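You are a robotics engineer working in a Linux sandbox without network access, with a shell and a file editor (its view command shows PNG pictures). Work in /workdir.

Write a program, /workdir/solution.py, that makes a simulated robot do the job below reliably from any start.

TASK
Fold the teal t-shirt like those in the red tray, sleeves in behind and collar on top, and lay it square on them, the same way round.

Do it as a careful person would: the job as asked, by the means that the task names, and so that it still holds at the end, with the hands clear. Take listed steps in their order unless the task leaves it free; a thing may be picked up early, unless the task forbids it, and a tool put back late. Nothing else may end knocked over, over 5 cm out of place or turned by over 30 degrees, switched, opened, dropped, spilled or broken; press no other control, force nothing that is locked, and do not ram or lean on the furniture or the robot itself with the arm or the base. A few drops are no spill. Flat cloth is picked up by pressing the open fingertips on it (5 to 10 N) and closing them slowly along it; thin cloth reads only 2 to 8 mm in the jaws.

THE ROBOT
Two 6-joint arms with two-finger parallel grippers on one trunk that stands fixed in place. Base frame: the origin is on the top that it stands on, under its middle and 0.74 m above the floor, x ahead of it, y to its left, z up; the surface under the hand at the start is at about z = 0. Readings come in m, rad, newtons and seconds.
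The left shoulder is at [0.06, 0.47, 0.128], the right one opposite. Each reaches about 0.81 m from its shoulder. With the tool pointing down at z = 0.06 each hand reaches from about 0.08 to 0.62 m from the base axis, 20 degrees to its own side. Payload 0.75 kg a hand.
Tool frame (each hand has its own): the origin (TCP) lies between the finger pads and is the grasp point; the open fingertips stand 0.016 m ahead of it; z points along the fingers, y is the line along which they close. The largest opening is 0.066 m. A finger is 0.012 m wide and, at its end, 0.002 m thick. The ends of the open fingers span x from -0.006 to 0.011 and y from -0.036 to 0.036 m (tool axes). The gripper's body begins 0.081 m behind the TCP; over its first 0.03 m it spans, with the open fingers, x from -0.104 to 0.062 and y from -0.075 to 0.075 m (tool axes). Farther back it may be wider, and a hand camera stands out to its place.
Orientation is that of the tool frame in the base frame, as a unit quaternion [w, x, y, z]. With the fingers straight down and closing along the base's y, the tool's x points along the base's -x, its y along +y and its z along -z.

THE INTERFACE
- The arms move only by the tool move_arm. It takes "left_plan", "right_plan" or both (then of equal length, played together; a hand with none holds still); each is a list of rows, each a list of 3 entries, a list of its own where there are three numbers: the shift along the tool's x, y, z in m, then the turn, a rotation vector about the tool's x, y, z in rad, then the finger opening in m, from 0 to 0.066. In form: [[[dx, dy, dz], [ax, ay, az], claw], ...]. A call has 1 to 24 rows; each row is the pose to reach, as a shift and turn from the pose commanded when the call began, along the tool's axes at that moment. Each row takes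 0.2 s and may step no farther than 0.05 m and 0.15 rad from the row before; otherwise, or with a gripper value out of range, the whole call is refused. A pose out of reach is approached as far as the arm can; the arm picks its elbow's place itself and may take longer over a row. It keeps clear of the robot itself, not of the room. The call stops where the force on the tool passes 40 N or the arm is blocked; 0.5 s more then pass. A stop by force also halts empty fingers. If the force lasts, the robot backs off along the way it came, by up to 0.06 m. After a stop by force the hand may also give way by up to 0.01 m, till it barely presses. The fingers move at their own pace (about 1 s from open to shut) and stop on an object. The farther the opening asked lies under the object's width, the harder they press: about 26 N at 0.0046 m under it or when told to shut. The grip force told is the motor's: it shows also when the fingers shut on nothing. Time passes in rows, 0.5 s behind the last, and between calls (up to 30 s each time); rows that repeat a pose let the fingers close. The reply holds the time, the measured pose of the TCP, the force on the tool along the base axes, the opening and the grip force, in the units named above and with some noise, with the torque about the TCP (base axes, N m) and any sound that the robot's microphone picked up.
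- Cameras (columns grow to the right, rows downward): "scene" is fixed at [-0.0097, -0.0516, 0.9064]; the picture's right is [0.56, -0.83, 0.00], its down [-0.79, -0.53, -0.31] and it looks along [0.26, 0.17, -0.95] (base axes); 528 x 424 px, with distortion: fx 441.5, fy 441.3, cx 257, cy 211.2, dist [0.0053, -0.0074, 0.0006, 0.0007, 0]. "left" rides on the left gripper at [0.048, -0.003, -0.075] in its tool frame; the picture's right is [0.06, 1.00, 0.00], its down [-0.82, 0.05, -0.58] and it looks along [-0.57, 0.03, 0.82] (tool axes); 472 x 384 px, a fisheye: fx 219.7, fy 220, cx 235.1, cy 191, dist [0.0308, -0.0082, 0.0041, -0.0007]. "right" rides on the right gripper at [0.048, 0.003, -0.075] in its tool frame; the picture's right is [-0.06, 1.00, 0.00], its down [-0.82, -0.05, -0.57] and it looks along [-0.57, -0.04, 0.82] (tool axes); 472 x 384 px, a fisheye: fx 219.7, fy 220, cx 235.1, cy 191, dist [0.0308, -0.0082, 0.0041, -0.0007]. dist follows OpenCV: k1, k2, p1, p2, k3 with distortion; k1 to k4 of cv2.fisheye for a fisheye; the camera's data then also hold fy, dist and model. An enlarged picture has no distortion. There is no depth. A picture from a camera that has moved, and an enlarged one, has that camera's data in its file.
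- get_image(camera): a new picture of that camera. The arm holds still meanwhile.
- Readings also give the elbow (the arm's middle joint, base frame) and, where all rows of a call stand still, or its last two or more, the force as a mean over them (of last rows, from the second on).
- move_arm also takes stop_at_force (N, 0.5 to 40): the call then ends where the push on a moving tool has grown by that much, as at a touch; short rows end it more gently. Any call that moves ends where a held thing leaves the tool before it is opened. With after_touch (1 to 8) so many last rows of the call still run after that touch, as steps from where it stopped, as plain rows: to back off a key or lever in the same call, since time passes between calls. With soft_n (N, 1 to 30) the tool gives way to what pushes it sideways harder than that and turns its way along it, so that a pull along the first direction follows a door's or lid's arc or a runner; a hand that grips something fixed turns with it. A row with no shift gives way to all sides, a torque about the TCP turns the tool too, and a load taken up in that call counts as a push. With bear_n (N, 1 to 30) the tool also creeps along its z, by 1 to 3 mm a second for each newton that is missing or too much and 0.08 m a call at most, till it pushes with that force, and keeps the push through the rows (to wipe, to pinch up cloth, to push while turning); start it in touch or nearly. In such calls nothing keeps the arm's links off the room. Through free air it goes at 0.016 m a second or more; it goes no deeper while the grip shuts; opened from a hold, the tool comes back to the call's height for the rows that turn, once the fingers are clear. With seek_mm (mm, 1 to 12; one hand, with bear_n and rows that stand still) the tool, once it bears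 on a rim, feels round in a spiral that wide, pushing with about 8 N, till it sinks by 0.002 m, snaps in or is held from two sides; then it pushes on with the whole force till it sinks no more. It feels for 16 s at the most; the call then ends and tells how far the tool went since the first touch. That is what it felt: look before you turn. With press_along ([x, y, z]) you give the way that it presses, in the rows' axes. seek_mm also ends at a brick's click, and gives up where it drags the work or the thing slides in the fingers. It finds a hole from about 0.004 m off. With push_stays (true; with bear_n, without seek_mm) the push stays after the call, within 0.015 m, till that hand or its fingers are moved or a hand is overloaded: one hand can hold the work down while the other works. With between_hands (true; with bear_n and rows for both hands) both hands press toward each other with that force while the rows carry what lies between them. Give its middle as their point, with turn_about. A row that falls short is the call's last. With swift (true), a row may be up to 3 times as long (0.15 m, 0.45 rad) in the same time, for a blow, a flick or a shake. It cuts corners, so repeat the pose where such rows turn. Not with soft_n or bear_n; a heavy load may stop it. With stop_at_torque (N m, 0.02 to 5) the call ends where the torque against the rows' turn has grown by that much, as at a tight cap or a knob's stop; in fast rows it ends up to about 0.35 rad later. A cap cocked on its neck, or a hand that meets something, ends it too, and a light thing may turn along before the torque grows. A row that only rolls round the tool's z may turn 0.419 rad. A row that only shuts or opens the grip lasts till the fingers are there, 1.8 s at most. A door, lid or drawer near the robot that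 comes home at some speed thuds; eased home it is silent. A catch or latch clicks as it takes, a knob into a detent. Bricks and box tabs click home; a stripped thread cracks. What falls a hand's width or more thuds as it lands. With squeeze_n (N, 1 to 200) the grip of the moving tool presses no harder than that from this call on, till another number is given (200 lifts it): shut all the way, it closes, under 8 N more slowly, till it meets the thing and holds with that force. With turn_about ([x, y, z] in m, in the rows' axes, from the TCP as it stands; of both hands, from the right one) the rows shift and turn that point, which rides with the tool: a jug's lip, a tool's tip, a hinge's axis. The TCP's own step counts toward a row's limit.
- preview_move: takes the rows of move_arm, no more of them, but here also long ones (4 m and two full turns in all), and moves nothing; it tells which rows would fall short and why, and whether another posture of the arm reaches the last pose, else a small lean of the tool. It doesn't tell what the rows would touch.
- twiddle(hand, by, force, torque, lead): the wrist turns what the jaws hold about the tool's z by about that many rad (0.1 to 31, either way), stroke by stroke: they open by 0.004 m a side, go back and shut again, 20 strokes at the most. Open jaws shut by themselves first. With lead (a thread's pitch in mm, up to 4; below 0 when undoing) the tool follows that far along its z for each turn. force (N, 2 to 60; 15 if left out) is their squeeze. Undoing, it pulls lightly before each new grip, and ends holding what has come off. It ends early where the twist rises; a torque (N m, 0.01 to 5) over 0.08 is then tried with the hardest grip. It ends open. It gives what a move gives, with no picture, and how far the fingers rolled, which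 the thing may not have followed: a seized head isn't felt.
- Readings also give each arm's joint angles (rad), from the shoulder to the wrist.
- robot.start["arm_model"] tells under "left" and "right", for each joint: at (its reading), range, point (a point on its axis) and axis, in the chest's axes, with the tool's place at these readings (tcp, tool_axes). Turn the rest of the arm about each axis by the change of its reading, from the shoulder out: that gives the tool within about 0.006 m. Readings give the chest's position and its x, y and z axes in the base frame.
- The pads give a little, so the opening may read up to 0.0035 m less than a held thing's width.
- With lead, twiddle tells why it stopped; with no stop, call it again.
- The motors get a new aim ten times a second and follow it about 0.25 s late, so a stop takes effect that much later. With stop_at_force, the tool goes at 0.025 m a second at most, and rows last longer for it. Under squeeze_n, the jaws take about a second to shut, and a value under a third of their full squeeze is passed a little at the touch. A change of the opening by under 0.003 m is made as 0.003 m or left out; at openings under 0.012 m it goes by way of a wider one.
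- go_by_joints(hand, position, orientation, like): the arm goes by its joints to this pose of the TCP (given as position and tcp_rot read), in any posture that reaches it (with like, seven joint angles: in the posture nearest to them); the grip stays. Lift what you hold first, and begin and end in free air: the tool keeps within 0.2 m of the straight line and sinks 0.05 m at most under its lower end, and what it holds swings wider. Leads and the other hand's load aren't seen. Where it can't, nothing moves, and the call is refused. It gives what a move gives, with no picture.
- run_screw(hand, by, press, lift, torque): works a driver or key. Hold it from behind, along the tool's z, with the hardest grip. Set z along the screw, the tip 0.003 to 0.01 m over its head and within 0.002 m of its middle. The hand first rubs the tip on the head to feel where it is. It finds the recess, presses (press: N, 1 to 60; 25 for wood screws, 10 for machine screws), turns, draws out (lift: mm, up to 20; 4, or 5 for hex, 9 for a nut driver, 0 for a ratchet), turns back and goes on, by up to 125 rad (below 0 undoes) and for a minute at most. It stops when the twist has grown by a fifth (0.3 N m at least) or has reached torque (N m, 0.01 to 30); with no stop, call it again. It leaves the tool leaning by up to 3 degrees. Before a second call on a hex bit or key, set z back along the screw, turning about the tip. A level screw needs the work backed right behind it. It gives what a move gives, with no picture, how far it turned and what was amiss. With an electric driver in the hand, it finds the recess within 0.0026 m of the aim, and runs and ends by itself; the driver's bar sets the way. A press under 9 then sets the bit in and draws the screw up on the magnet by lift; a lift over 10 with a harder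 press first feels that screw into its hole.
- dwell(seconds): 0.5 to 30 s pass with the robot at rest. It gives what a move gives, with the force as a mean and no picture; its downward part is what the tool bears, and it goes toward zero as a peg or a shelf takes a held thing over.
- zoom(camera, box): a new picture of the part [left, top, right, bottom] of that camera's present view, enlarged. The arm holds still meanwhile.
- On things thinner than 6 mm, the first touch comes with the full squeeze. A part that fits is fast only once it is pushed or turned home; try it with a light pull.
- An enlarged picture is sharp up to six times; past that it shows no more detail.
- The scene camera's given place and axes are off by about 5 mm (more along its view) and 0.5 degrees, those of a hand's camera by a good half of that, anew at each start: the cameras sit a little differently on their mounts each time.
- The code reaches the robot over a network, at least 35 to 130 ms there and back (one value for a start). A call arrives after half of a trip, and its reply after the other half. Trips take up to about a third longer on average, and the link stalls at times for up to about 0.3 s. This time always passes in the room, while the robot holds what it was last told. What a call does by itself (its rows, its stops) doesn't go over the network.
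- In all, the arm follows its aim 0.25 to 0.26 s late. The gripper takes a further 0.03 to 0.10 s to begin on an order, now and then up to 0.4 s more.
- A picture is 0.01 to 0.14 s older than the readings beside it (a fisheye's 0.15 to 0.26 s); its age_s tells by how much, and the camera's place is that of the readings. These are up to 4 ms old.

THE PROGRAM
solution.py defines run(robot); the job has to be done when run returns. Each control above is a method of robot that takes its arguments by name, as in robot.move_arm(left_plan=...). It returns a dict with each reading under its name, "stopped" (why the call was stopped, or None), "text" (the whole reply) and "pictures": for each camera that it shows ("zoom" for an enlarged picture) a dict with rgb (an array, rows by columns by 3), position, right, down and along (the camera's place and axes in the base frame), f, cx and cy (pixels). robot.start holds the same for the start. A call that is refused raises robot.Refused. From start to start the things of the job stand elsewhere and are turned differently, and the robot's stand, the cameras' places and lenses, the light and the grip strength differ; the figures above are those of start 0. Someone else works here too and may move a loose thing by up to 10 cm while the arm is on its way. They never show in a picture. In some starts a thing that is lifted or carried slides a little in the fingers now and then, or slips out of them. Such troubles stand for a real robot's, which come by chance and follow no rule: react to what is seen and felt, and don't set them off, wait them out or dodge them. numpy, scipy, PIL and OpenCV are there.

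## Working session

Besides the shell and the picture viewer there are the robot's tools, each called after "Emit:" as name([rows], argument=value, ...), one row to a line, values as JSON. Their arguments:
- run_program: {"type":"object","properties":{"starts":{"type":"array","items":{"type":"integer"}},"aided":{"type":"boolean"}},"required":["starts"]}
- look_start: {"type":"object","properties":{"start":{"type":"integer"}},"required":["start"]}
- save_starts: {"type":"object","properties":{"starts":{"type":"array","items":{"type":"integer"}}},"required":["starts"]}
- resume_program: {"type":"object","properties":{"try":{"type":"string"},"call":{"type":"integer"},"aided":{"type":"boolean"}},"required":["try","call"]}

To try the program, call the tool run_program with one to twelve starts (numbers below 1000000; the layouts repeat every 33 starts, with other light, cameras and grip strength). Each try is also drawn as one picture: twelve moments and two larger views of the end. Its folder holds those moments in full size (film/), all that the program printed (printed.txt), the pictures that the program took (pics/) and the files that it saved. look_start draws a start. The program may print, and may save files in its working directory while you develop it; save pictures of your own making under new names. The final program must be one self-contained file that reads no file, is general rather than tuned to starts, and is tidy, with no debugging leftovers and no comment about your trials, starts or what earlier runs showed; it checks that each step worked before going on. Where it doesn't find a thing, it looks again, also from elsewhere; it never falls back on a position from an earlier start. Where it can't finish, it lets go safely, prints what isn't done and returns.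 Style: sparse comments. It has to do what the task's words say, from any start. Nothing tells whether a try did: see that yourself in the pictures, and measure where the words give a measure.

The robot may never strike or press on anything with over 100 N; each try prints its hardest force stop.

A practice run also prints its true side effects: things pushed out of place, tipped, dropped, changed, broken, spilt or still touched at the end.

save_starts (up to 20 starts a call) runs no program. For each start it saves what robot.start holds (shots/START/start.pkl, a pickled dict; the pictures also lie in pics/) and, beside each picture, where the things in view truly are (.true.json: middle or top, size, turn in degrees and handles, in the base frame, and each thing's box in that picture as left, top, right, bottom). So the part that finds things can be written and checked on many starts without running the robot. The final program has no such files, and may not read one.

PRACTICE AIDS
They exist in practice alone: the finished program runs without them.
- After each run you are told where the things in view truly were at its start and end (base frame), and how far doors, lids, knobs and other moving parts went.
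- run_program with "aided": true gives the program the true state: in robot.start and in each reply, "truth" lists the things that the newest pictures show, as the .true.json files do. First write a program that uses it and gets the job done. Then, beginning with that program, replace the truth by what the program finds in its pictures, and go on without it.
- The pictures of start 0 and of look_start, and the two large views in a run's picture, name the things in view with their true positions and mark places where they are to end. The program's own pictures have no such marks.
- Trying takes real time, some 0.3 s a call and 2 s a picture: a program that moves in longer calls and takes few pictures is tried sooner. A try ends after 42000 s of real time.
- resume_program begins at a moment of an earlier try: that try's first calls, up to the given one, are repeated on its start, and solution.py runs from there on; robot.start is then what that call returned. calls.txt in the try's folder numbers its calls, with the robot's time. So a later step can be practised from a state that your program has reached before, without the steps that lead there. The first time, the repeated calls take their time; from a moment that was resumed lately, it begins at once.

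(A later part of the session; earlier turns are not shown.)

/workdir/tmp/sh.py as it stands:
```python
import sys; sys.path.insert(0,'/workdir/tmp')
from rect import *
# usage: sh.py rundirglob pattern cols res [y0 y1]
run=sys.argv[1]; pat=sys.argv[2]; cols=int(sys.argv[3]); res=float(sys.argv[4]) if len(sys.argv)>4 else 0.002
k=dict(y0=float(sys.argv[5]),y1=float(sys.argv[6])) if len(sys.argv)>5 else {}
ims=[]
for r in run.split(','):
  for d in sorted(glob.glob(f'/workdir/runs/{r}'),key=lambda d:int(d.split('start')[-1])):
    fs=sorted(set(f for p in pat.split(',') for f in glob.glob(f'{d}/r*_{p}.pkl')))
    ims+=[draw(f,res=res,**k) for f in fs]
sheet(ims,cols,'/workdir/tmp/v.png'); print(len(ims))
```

```bash
cd /workdir && cat tmp/fake.py; ls runs | tail -20; ls runs/017_start215 runs/017_start215/pics | head -120
```

```text
# kinematic stand-in: checks code paths and row limits only
import sys,pickle,json,numpy as np,os,cv2,time
from scipy.spatial.transform import Rotation as Rot
class Refused(Exception): pass
PAT=np.array([[0,0],[0.158,0],[0.159,0.255],[0.204,0.252],[0.245,0.336],[0.128,0.397],[0.06,0.424],[0.05,0.436],[0.025,0.427],[0,0.425]]); PAT=np.r_[PAT,PAT[::-1]*[-1,1]]
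_g=np.stack(np.meshgrid(np.arange(-.25,.25,.0015),np.arange(0,.44,.0015)),-1).reshape(-1,2)
MAT=_g[[cv2.pointPolygonTest(PAT.astype(np.float32),tuple(map(float,p)),False)>=0 for p in _g]]
def rays(c):
    h,w=c['rgb'].shape[:2]; u,v=np.meshgrid(np.arange(w),np.arange(h)); x=(u-c['cx'])/c['f']; y=(v-c['cy'])/c['f']
    if c.get('model')=='fisheye':
        r=np.hypot(x,y)+1e-9; t=r/(1+0.025*r*r); return np.stack([np.sin(t)*x/r,np.sin(t)*y/r,np.cos(t)],-1)
    return np.stack([x,y,1+0*x],-1)
class Fake:
    Refused=Refused
    def __init__(s,n):
        s.start=pickle.load(open(f'/workdir/shots/{n}/start.pkl','rb')); T=s.start['truth']=json.load(open(f'/workdir/shots/{n}/pics/000_scene.true.json'))['things']; s.r=dict(s.start)
        if len(T)<4: T+=[dict(T[1],name='red tray')]
        s.pile=[t for t in T if 'yellow' in t['name']][0]; a,b=np.array(T[0]['own_corners'])[2:,:2]; d=(b-a)/np.linalg.norm(b-a); n_=np.array([-d[1],d[0]])
        m=_g-[0,.22]; m=m[abs(m[:,0])/.125+abs(m[:,1])/.11<1]; s.P=(a+b)/2+m[:,:1]*d+m[:,1:]*n_; s.z=0.004; s.held={}; s.top=0; s.cam={}; s.sun=None; s.flipped=a[1]<b[1]
        for h in('left','right'):
            c=s.start['pictures'][h]; R=s.R(h); s.cam[h]=(R.inv().apply(c['position']-s.r[h+'_position']),R.inv().apply([c['right'],c['down'],c['along']]))
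        s.short=[]
    def R(s,h): q=s.r[h+'_tcp_rot']; return Rot.from_quat(list(q[1:])+[q[0]])
    def tip(s,h): return np.array(s.r[h+'_position'])+s.R(h).apply([0,0,.016])
    def move_arm(s,left_plan=None,right_plan=None,**kw):
        r=dict(s.r); k=3 if kw.get('swift') else 1; let={}
        for h,pl in (('left',left_plan),('right',right_plan)):
            if pl is None: continue
            assert 1<=len(pl)<=24
            R=s.R(h); p0=np.zeros(3); R0=Rot.identity(); P0=np.array(r[h+'_position'])
            for d,a,g in pl:
                assert np.linalg.norm(np.array(d)-p0)<=0.05*k,(d,p0); assert (R0.inv()*Rot.from_rotvec(a)).magnitude()<=0.15*k; assert 0<=g<=0.066
                p0=np.array(d); R0=Rot.from_rotvec(a); p=P0+R.apply(p0)
                w=p-0.2*(R*R0).apply([0,0,1])-[0.06,0.47*(1 if h=='left' else -1),0.128]
                if not 0.14<np.linalg.norm(w)<0.595: s.short.append((h,np.round(p,2).tolist()))
                X=(R*R0).apply([0,1,0]); off=(np.arctan2(X[1],X[0])-np.pi/2-np.arctan2(w[1],w[0])+np.pi)%(2*np.pi)-np.pi; s.roll=max(getattr(s,'roll',0),abs(off))
                F=(R*R0).apply([0,0,1]); fl=np.hypot(w[0],w[1]); fa=np.linalg.norm(w); ri=np.arctan2(w[2],fl)+np.arccos(min(1,(.306**2+fa**2-.09)/(2*.306*fa))); el=.306*np.r_[w[:2]/fl*np.cos(ri),np.sin(ri)]; be=np.arccos(min(1,(w-el)@F/np.linalg.norm(w-el)))
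                if be<getattr(s,'bend',(9,))[0]: s.bend=(round(be,2),h,np.round(p,2).tolist(),round(r['time_s']))
                if h in s.held: s.top=max(s.top,p[2])
            r[h+'_position']=list(p); q=(R*R0).as_quat(); r[h+'_tcp_rot']=[q[3],*q[:3]]; r[h+'_grip_width']=max(g,0.004); r[h+'_grip_force']=15*(g==0); n=len(pl)
            s.r=r
            if g==0 and h not in s.held: s.held[h]=(s.tip(h)[:2],s.R(h)); s.top=0
            if g>0.01 and h in s.held: let[h]=s.held.pop(h)
        if let: s.lay(let)
        r['time_s']+=n*0.2+0.6+(2 if 'squeeze_n' in kw else 0); s.r=r; return r
    def lay(s,let):
        a=np.mean([p for p,_ in let.values()],0); b=np.mean([s.tip(h)[:2] for h in let],0); h0=list(let)[0]
        t=np.radians(s.pile['yaw']); A=np.array([[np.cos(t),np.sin(t)],[-np.sin(t),np.cos(t)]]); c=np.array(s.pile['centre'][:2])
        if len(let)==1 and abs((abs((a-c)@A.T)-[.1225,.145]).max())<.012:
            w=(s.R(h0)*let[h0][1].inv()).as_rotvec()[2]; M=np.array([[np.cos(w),np.sin(w)],[-np.sin(w),np.cos(w)]])
            if s.z>.05: s.P=b+(s.P-a)@M
            for t in s.start['truth'][1:]: t['centre']=[*map(float,b+(np.array(t['centre'][:2])-a)@M),0]; t['yaw']+=np.degrees(w)
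        elif len(let)==1:
            d=(b-a)/np.linalg.norm(b-a); t=(s.P-(a+b)/2)@d; w=(s.P-a)@[d[1],-d[0]]; s.P=s.P-2*(np.minimum(t,0)*((abs(w)<.13)|(a[0]>.3)))[:,None]*d
        elif len(let)==2 and s.tip(h0)[2]>0.055:
            m=_g[(abs(_g[:,0])<.095)&(_g[:,1]<.23)]-[0.004,.11]; s.P=c+m@A; s.z=0.06
        elif len(let)==2 and s.top>0.28:
            v=s.tip('left')[:2]-s.tip('right')[:2]; v/=np.linalg.norm(v); u=np.array([v[1],-v[0]]); m=MAT.copy(); sun=None
            if s.top<0.45:
                m[:,1]=-abs(m[:,1]-.3)-.01; u=u*np.sign(b[0]-.3); sun=np.array([0,-.025])
            elif abs(u[1])>.8: u=-u*np.sign(u[1]*c[1]); s.flipped=False; m=m[m[:,1]<.25]
            else: u=u*np.sign(.33-b[0]); m[:,1]-=0.008; sun=np.array([0,.29]) if s.flipped else None
            s.P=b+m[:,:1]*v+m[:,1:]*u; s.sun=None if sun is None else b+sun[1]*u
        elif np.linalg.norm(b-a)>0.02:
            d=(b-a)/np.linalg.norm(b-a)
            if d[0]<-.8: s.P=s.P-.12*d; a=a-.12*d
            t=(s.P-(a+b)/2)@d; s.P=s.P-2*np.minimum(t,0)[:,None]*d
    def render(s,c):
        D=rays(c)@np.array([c['right'],c['down'],c['along']]); im=np.zeros(D.shape,np.uint8); im[:]=(190,150,110)
        hit=lambda z:(c['position']+D*((z-c['position'][2])/np.minimum(D[...,2],-1e-3))[...,None])[...,:2]
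        t=np.radians(s.pile['yaw']); A=np.array([[np.cos(t),np.sin(t)],[-np.sin(t),np.cos(t)]])
        for z,w,l,col in((.012,.245,.29,(160,80,75)),(.044,.189,.229,(220,190,70))):
            im[(abs((hit(z)-s.pile['centre'][:2])@A.T)<[w/2,l/2]).all(-1)]=col
        q=(hit(.044)-s.pile['centre'][:2])@A.T; im[(abs(np.hypot(q[...,0],q[...,1]-.102)-.057)<.003)&(q[...,1]<.1)]=(180,150,50)
        M=np.zeros((600,800),np.uint8); I=np.clip(np.round((s.P+[.2,.8])/.002).astype(int),0,[599,799]); M[I[:,0],I[:,1]]=1; M=cv2.morphologyEx(M,cv2.MORPH_CLOSE,np.ones((3,3)))
        I=np.clip(np.round((hit(s.z)+[.2,.8])/.002),0,[599,799]).astype(int); im[M[I[...,0],I[...,1]]>0]=(80,160,160)
        if s.sun is not None: im[np.linalg.norm(hit(s.z)-s.sun,axis=-1)<0.015]=(230,220,120)
        return dict(c,rgb=im)
    def get_image(s,camera):
        c=dict(s.start['pictures'][camera]); c.pop('masks',None)
        if camera!='scene':
            R=s.R(camera); c['position']=s.r[camera+'_position']+R.apply(s.cam[camera][0]); c['right'],c['down'],c['along']=R.apply(s.cam[camera][1])
        return {'stopped':None,'text':'','pictures':{camera:s.render(c)},'truth':s.start['truth']}
    def zoom(s,camera,box): r=s.get_image(camera); r['pictures']['zoom']=r['pictures'].pop(camera); return r
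    def go_by_joints(s,hand,position,orientation,like): s.r=dict(s.r,**{hand+'_position':position,hand+'_tcp_rot':orientation}); return s.r
    def dwell(s,seconds): return s.r
if __name__=='__main__':
    sys.path.insert(0,'/workdir'); import solution,shutil
    for n in sys.argv[1:]:
        shutil.rmtree(f'/tmp/fk/{n}',ignore_errors=True); os.makedirs(f'/tmp/fk/{n}'); os.chdir(f'/tmp/fk/{n}')
        if hasattr(solution,'_D'): solution._D.update(f=None,n=0,calls=0)
        f=Fake(int(n)); solution.run(f); print(n,'ok',round(f.r['time_s']),'short:',f.short[:2],len(f.short),'roll',round(f.roll,2),'bend',f.bend)
014_start128
014_start129
015_start134
015_start138
015_start141
015_start146
015_start149
015_start161
016_start167
016_start171
016_start174
016_start179
016_start182
016_start194
017_start200
017_start204
017_start207
017_start212
017_start215
017_start227
runs/017_start215:
calls.txt
film
film.png
log.txt
pics
printed.txt
r001_scene.pkl
r002_left.pkl
r003_scene.pkl
r004_Vs0.pkl
r005_left.pkl
r006_right.pkl
r007_shut.pkl
r008_shut.pkl
r009_scene.pkl
r010_Vs1.pkl
r011_left.pkl
r012_right.pkl
r013_shut.pkl
r014_shut.pkl
r015_scene.pkl
r016_Vs2.pkl
r017_left.pkl
r018_shut.pkl
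r019_ear.pkl
r020_left.pkl
r021_shut.pkl
r022_scene.pkl
r023_Vf1.pkl
r024_right.pkl
r025_shut.pkl
r026_ear.pkl
r027_right.pkl
r028_shut.pkl
r029_scene.pkl
r030_Vf-1.pkl
r031_left.pkl
r032_right.pkl
r033_shut.pkl
r034_shut.pkl
r035_scene.pkl
r036_down.pkl
r037_down.pkl
r038_scene.pkl
r039_Vfolded.pkl
r040_scene.pkl
r041_left.pkl
r042_left.pkl
r043_scene.pkl
r044_left.pkl
r045_scene.pkl
r046_Vbundle.pkl
r047_left.pkl
r048_right.pkl
r049_shut.pkl
r050_shut.pkl
r051_air.pkl
r052_mid.pkl
r053_mid.pkl
r054_laid.pkl
r055_laid.pkl
r056_scene.pkl
r057_left.pkl
r058_left.pkl
r059_end.pkl
r060_Zend.pkl
r061_scene.pkl
r062_left.pkl
r063_left.pkl
r064_left.pkl
r065_scene.pkl
r066_left.pkl
r067_left.pkl
r068_left.pkl
r069_left.pkl
r070_right.pkl
r071_left.pkl
r072_right.pkl
r073_end.pkl
r074_Zend.pkl
solution.py

runs/017_start215/pics:
000_left.json
000_left.png
000_right.json
000_right.png
000_scene.json
000_scene.png
002_scene.json
002_scene.png
004_left.json
004_left.png
006_scene.json
006_scene.png
008_left.json
008_left.png
009_right.json
009_right.png
013_left.json
013_left.png
014_right.json
014_right.png
030_scene.json
030_scene.png
032_left.json
032_left.png
033_right.json
033_right.png
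037_left.json
037_left.png
038_right.json
038_right.png
046_scene.json
046_scene.png
048_left.json
048_left.png
052_left.json
052_left.png
```

```bash
cd /workdir && rm -f tmp/v.png && python3 tmp/sh.py '017_*' 'Vs2,Vf1,Vf-1,Vfolded,Vfail' 8 0.0026 -0.38 0.18; grep -hE 'edges|drag|^bundle|SETB|pull|moved|INSPECT' runs/017_start215/log.txt runs/017_start227/log.txt | cut -c1-220
```

```text
18
  pull 1 0.05 0.14400000000000002 [-0.004  0.001]
  pull 1 0.295 0.224 [-0.032 -0.023]
  moved [ 0.001 -0.004  0.     0.396]
  edges 1 [0.084 0.089 0.085 0.078 0.071]
  pull -1 0.05 0.15899999999999997 [ 0.009 -0.01 ]
  pull -1 0.295 0.21099999999999994 [-0.015  0.008]
  edges -1 [0.107 0.102 0.106 0.095 0.088]
drag 0.12900000000000003 top 0.40700000000000003 gap 0.12535979356752558 middle -2.438756313994735e-17 [np.float64(0.076), np.float64(0.11700000000000003)]
bundle [ 0.245 -0.1  ] -0.6965066992019308 0.19776219405195825 0.2337139786751119
INSPECT [-0.018 -0.001] -1.6 [0.194 0.238] 0.026 (np.float32(0.030534592), (np.float64(-0.007999999999999986), np.float64(0.07))) 17 {'name': 'teal t-shirt', 'centre': [0.368, 0.192, 0.058], 'corners': [[0.462, 0.293, 0.
INSPECT [-0.02  -0.055] -4.8 [0.232 0.127] 0.048 (np.float32(0.010830333), (np.float64(0.02200000000000004), np.float64(0.07))) 82 {'name': 'teal t-shirt', 'centre': [0.345, 0.318, 0.058], 'corners': [[0.211, 0.412, 0.03
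  pull 1 0.11 0.16 [-0.004 -0.003]
  pull 1 0.3 0.19 [-0.015 -0.019]
  moved [ 0.002 -0.006  0.006  0.394]
  edges 1 [0.086 0.081 0.082 0.077 0.069]
  pull -1 0.11 0.158 [0.003 0.008]
  pull -1 0.3 0.20999999999999994 [0.013 0.043]
  edges -1 [0.104 0.102 0.084 0.064 0.058]
SETBACK the fingers shut on nothing time_s: 131.2
```

View /workdir/tmp/v.png

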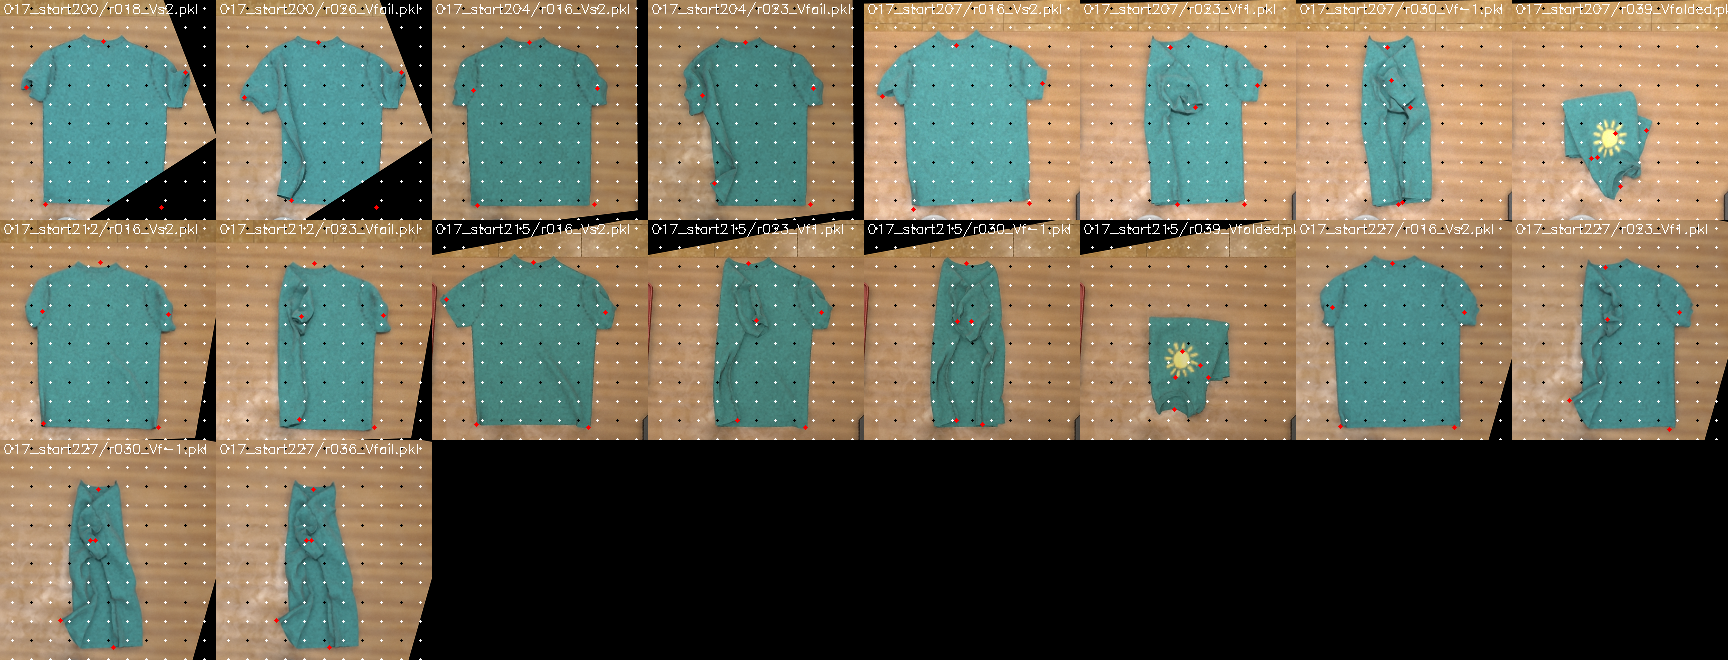

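```bash
cd /workdir && rm -f tmp/v.png && python3 tmp/sh.py '016_*' 'Vs2,Vf1,Vf-1,Vfolded,Vfail' 8 0.0026 -0.38 0.18; diff old/src016/job.py src/job.py | head -120
```

```text
25
3c3
< FOLD, HEM_FOLD = 0.09, 0.087
---
> FOLD = 0.092
37c37
<     """The frame of the shirt with its sides turned in, from the middle of its hem."""
---
>     """The frame of the shirt with its sides turned in, from the middle of its hem to between its shoulders."""
39c39,41
<     return Frame(view.edge(strip.point((0, 0.06 - length / 2)), -strip.up), strip.turn)
---
>     low, high = (np.mean([view.edge(strip.point((0, up - length / 2)), side * strip.across)
>                           for up in ups for side in (1, -1)], axis=0) for ups in ((0.04, 0.08, 0.12), (0.31, 0.34, 0.37)))
>     return Frame(view.edge(low, unit(low - high)), angle(high - low))
79c81,83
<             grab = max(GRAB, GRAB * [-1, 1], key=lambda p: np.linalg.norm(self.tray.point(p) - SHOULDER[hand][:2]))
---
>             # The leading corner keeps the tray straight, but the hand needs room from its own shoulder.
>             grab = max(GRAB, GRAB * [-1, 1], key=lambda p: np.sign(p[0] * self.tray.local(goal.origin)[0]) + 100 * min(
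>                 0.17, *(np.linalg.norm(frame.point(p) - SHOULDER[hand][:2]) for frame in (self.tray, goal))))
100c104
<             self.grip([hand], 0.0)
---
>             self.grip([hand], 0.0, 200)
115c119
<         self.tow(gap, yaws, over(lay, (0.15, 0.2), (0.06, 0.4)))
---
>         self.tow(gap, yaws, over(lay, (0.18, 0.2), (0.09, 0.4)))
118c122
<             self.tow(gap, yaws, over(lay, (0.06, 0.4)))
---
>             self.tow(gap, yaws, over(lay, (0.09, 0.4)))
122c126
<         self.tow(gap - 0.015, yaws, over(lay, (0.055, 0.35), (0.09, 0.28), (0.17, 0.18), (0.345, 0.014)))
---
>         self.tow(gap - 0.015, yaws, over(lay, (0.085, 0.35), (0.12, 0.28), (0.2, 0.18), (0.375, 0.014)))
133c137
<         self.pinch(view, by_side(*spots, leftward), JAWS)
---
>         self.pinch(view, by_side(*spots, leftward), JAWS, lean=-0.3 if frame.origin[0] < 0.12 else 0)
159,160c163,164
<                 self.lay_by_hem(view, frame, over(lay, (0.3, 0.475), (0.44, 0.445), (0.4, 0.345), (0.24, 0.155),
<                                                   (0.08, 0.035), (0.008, 0.008)), leftward)
---
>                 self.lay_by_hem(view, frame, over(lay, (0.32, 0.475), (0.45, 0.445), (0.41, 0.345), (0.25, 0.155),
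>                                                   (0.09, 0.035, 0.15), (0.008, 0.008, 0.3)), leftward)
163a168,177
>     def turn_in(self, view, frame, side, up, slack, slant=0.0):
>         """Takes the side's edge at up and turns it over the fold line."""
>         hand, edge = HANDS[::side][0], side_edge(view, frame, side, up)
>         start = frame.point((side * (edge - BITE + JAWS / 2), up))
>         end = frame.point((side * (2 * FOLD - edge + slack), up - slant))
>         offset = self.pinch(view, {hand: (start, frame.across)}, JAWS)[hand]
>         log('  pull', side, up, edge, offset)  #DEV
>         self.carry({hand: arc(self.tip(hand)[:2], end + offset, V['rise'] * np.linalg.norm(end - start), 0.016)}, step=0.035)
>         self.release([hand], 0.02)
> 
165,186c179,181
<         """Turns one side over by its sleeve and its corner of the hem."""
<         near, far = HANDS[::side]
<         sleeve, corner = side_edge(view, frame, side, 0.29), side_edge(view, frame, side, 0.03) - 0.015
<         low = hem_edge(view, frame, side * corner) + 0.026 - JAWS / 2
<         spots = {near: (frame.point((side * (sleeve - BITE + JAWS / 2), 0.29)), frame.across),
<                  far: (frame.point((side * corner, low)), frame.up)}
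<         ends = {near: frame.point((side * (2 * FOLD - sleeve + BITE + 0.012), 0.29)),
<                 far: frame.point((side * (2 * HEM_FOLD - corner + 0.016), low))}
<         offsets = self.pinch(view, spots, JAWS)
<         self.carry({hand: arc(self.tip(hand)[:2], ends[hand] + offsets[hand],
<                               0.3 * np.linalg.norm(ends[hand] - spots[hand][0]), 0.014 if hand == near else V['hz'])
<                     for hand in HANDS}, step=0.035)
<         self.release(HANDS, 0.024)
< 
<     def draw_nearer(self, view, strip):
<         """Draws the strip by its hem until the shoulders are well on the table."""
<         hem = strip.point((0, 0))
<         hand = nearer(hem)
<         self.pinch(view, {hand: (hem + 0.012 * strip.up, strip.up)}, 0.036, lean=0.35)
<         self.carry({hand: [(at(self.tip(hand)[:2] - (hem[0] - 0.078) * share * strip.up, 0.012), None)
<                            for share in (0.1, 1)]}, step=0.025)
<         self.release([hand])
---
>         self.turn_in(view, frame, side, V['hu'], V['hs'])
>         shot(self, 'scene', 'ear')  #DEV
>         self.turn_in(view, frame, side, V['su'], V['ss'])
189c184
<         """Lifts the shoulders, which draws the strip back out, and lays them on the hem."""
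---
>         """Lifts the shoulders, which draws the strip out, and lays them just beyond the hem."""
192,194c187,189
<             across = side * np.clip(side_edge(view, strip, side, 0.38) - V['inset'], 0.064, 0.085)
<             spots.append((view.edge(strip.point((across, 0.35)), strip.up) - V['inside'] * strip.up, strip.up))
<         offsets = self.pinch(view, by_side(*spots), V['opening'], lean=lean, tilt=V['tilt'] * at(strip.across, 0))
---
>             across = side * np.clip(side_edge(view, strip, side, 0.38) - 0.018, 0.066, 0.085)
>             spots.append((view.edge(strip.point((across, 0.35)), strip.up) - 0.012 * strip.up, strip.up))
>         offsets = self.pinch(view, by_side(*spots), 0.044, lean=lean, tilt=V['tilt'] * at(strip.across, 0))
196,199c191,193
<         middle = np.mean([spot for spot, _ in spots], axis=0)
<         line = Frame(strip.point((strip.local(middle)[0], 0)) + np.mean(list(offsets.values()), axis=0), strip.turn)
<         top = strip.local(middle)[1]
<         self.tow(gap, INWARD, over(line, (top + 0.005, 0.05, V['tilt']), (top + 0.025, 0.14, 0)), lean, step=0.035)
---
>         middle, top = strip.local(np.mean([spot for spot, _ in spots], axis=0))
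>         line = Frame(strip.point((middle, 0)) + np.mean(list(offsets.values()), axis=0), strip.turn)
>         self.tow(gap, INWARD, over(line, (top + 0.005, 0.05, V['tilt']), (top + 0.02, V['lift'], 0)), lean, step=0.035)
201,204c195,198
<         hem = np.median([hem_edge(lifted, Frame(strip.point((0, 0.08)), strip.turn), across) for across in (-0.04, -0.02, 0, 0.02, 0.04)]) + 0.08
<         log('drag', hem, 'top', top, 'gap', gap)  #DEV
<         if not 0.035 < hem < 0.11:
<             hem = 0.07
---
>         hem = np.median([hem_edge(lifted, Frame(strip.point((0, 0.14)), strip.turn), across) for across in (-0.04, -0.02, 0, 0.02, 0.04)]) + 0.14
>         log('drag', hem, 'top', top, 'gap', gap, 'middle', middle, [side_edge(lifted, strip, side, hem + 0.04) for side in (1, -1)])  #DEV
>         if abs(hem - V['lift'] + 0.07) > 0.04:
>             hem = V['lift'] - 0.07
206c200
<         self.tow(gap, INWARD, over(line, (end + 0.21, 0.15), (end + 0.11, 0.125), (end + 0.03, 0.068, -V['rt']), (end, V['rz'], -V['rt'])), lean, step=0.04)
---
>         self.tow(gap, INWARD, over(line, (end + 0.23, V['lift']), (end + 0.12, 0.145), (end + 0.035, 0.075, -V['rt']), (end, 0.028, -V['rt'])), lean, step=0.04)
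210c204
```

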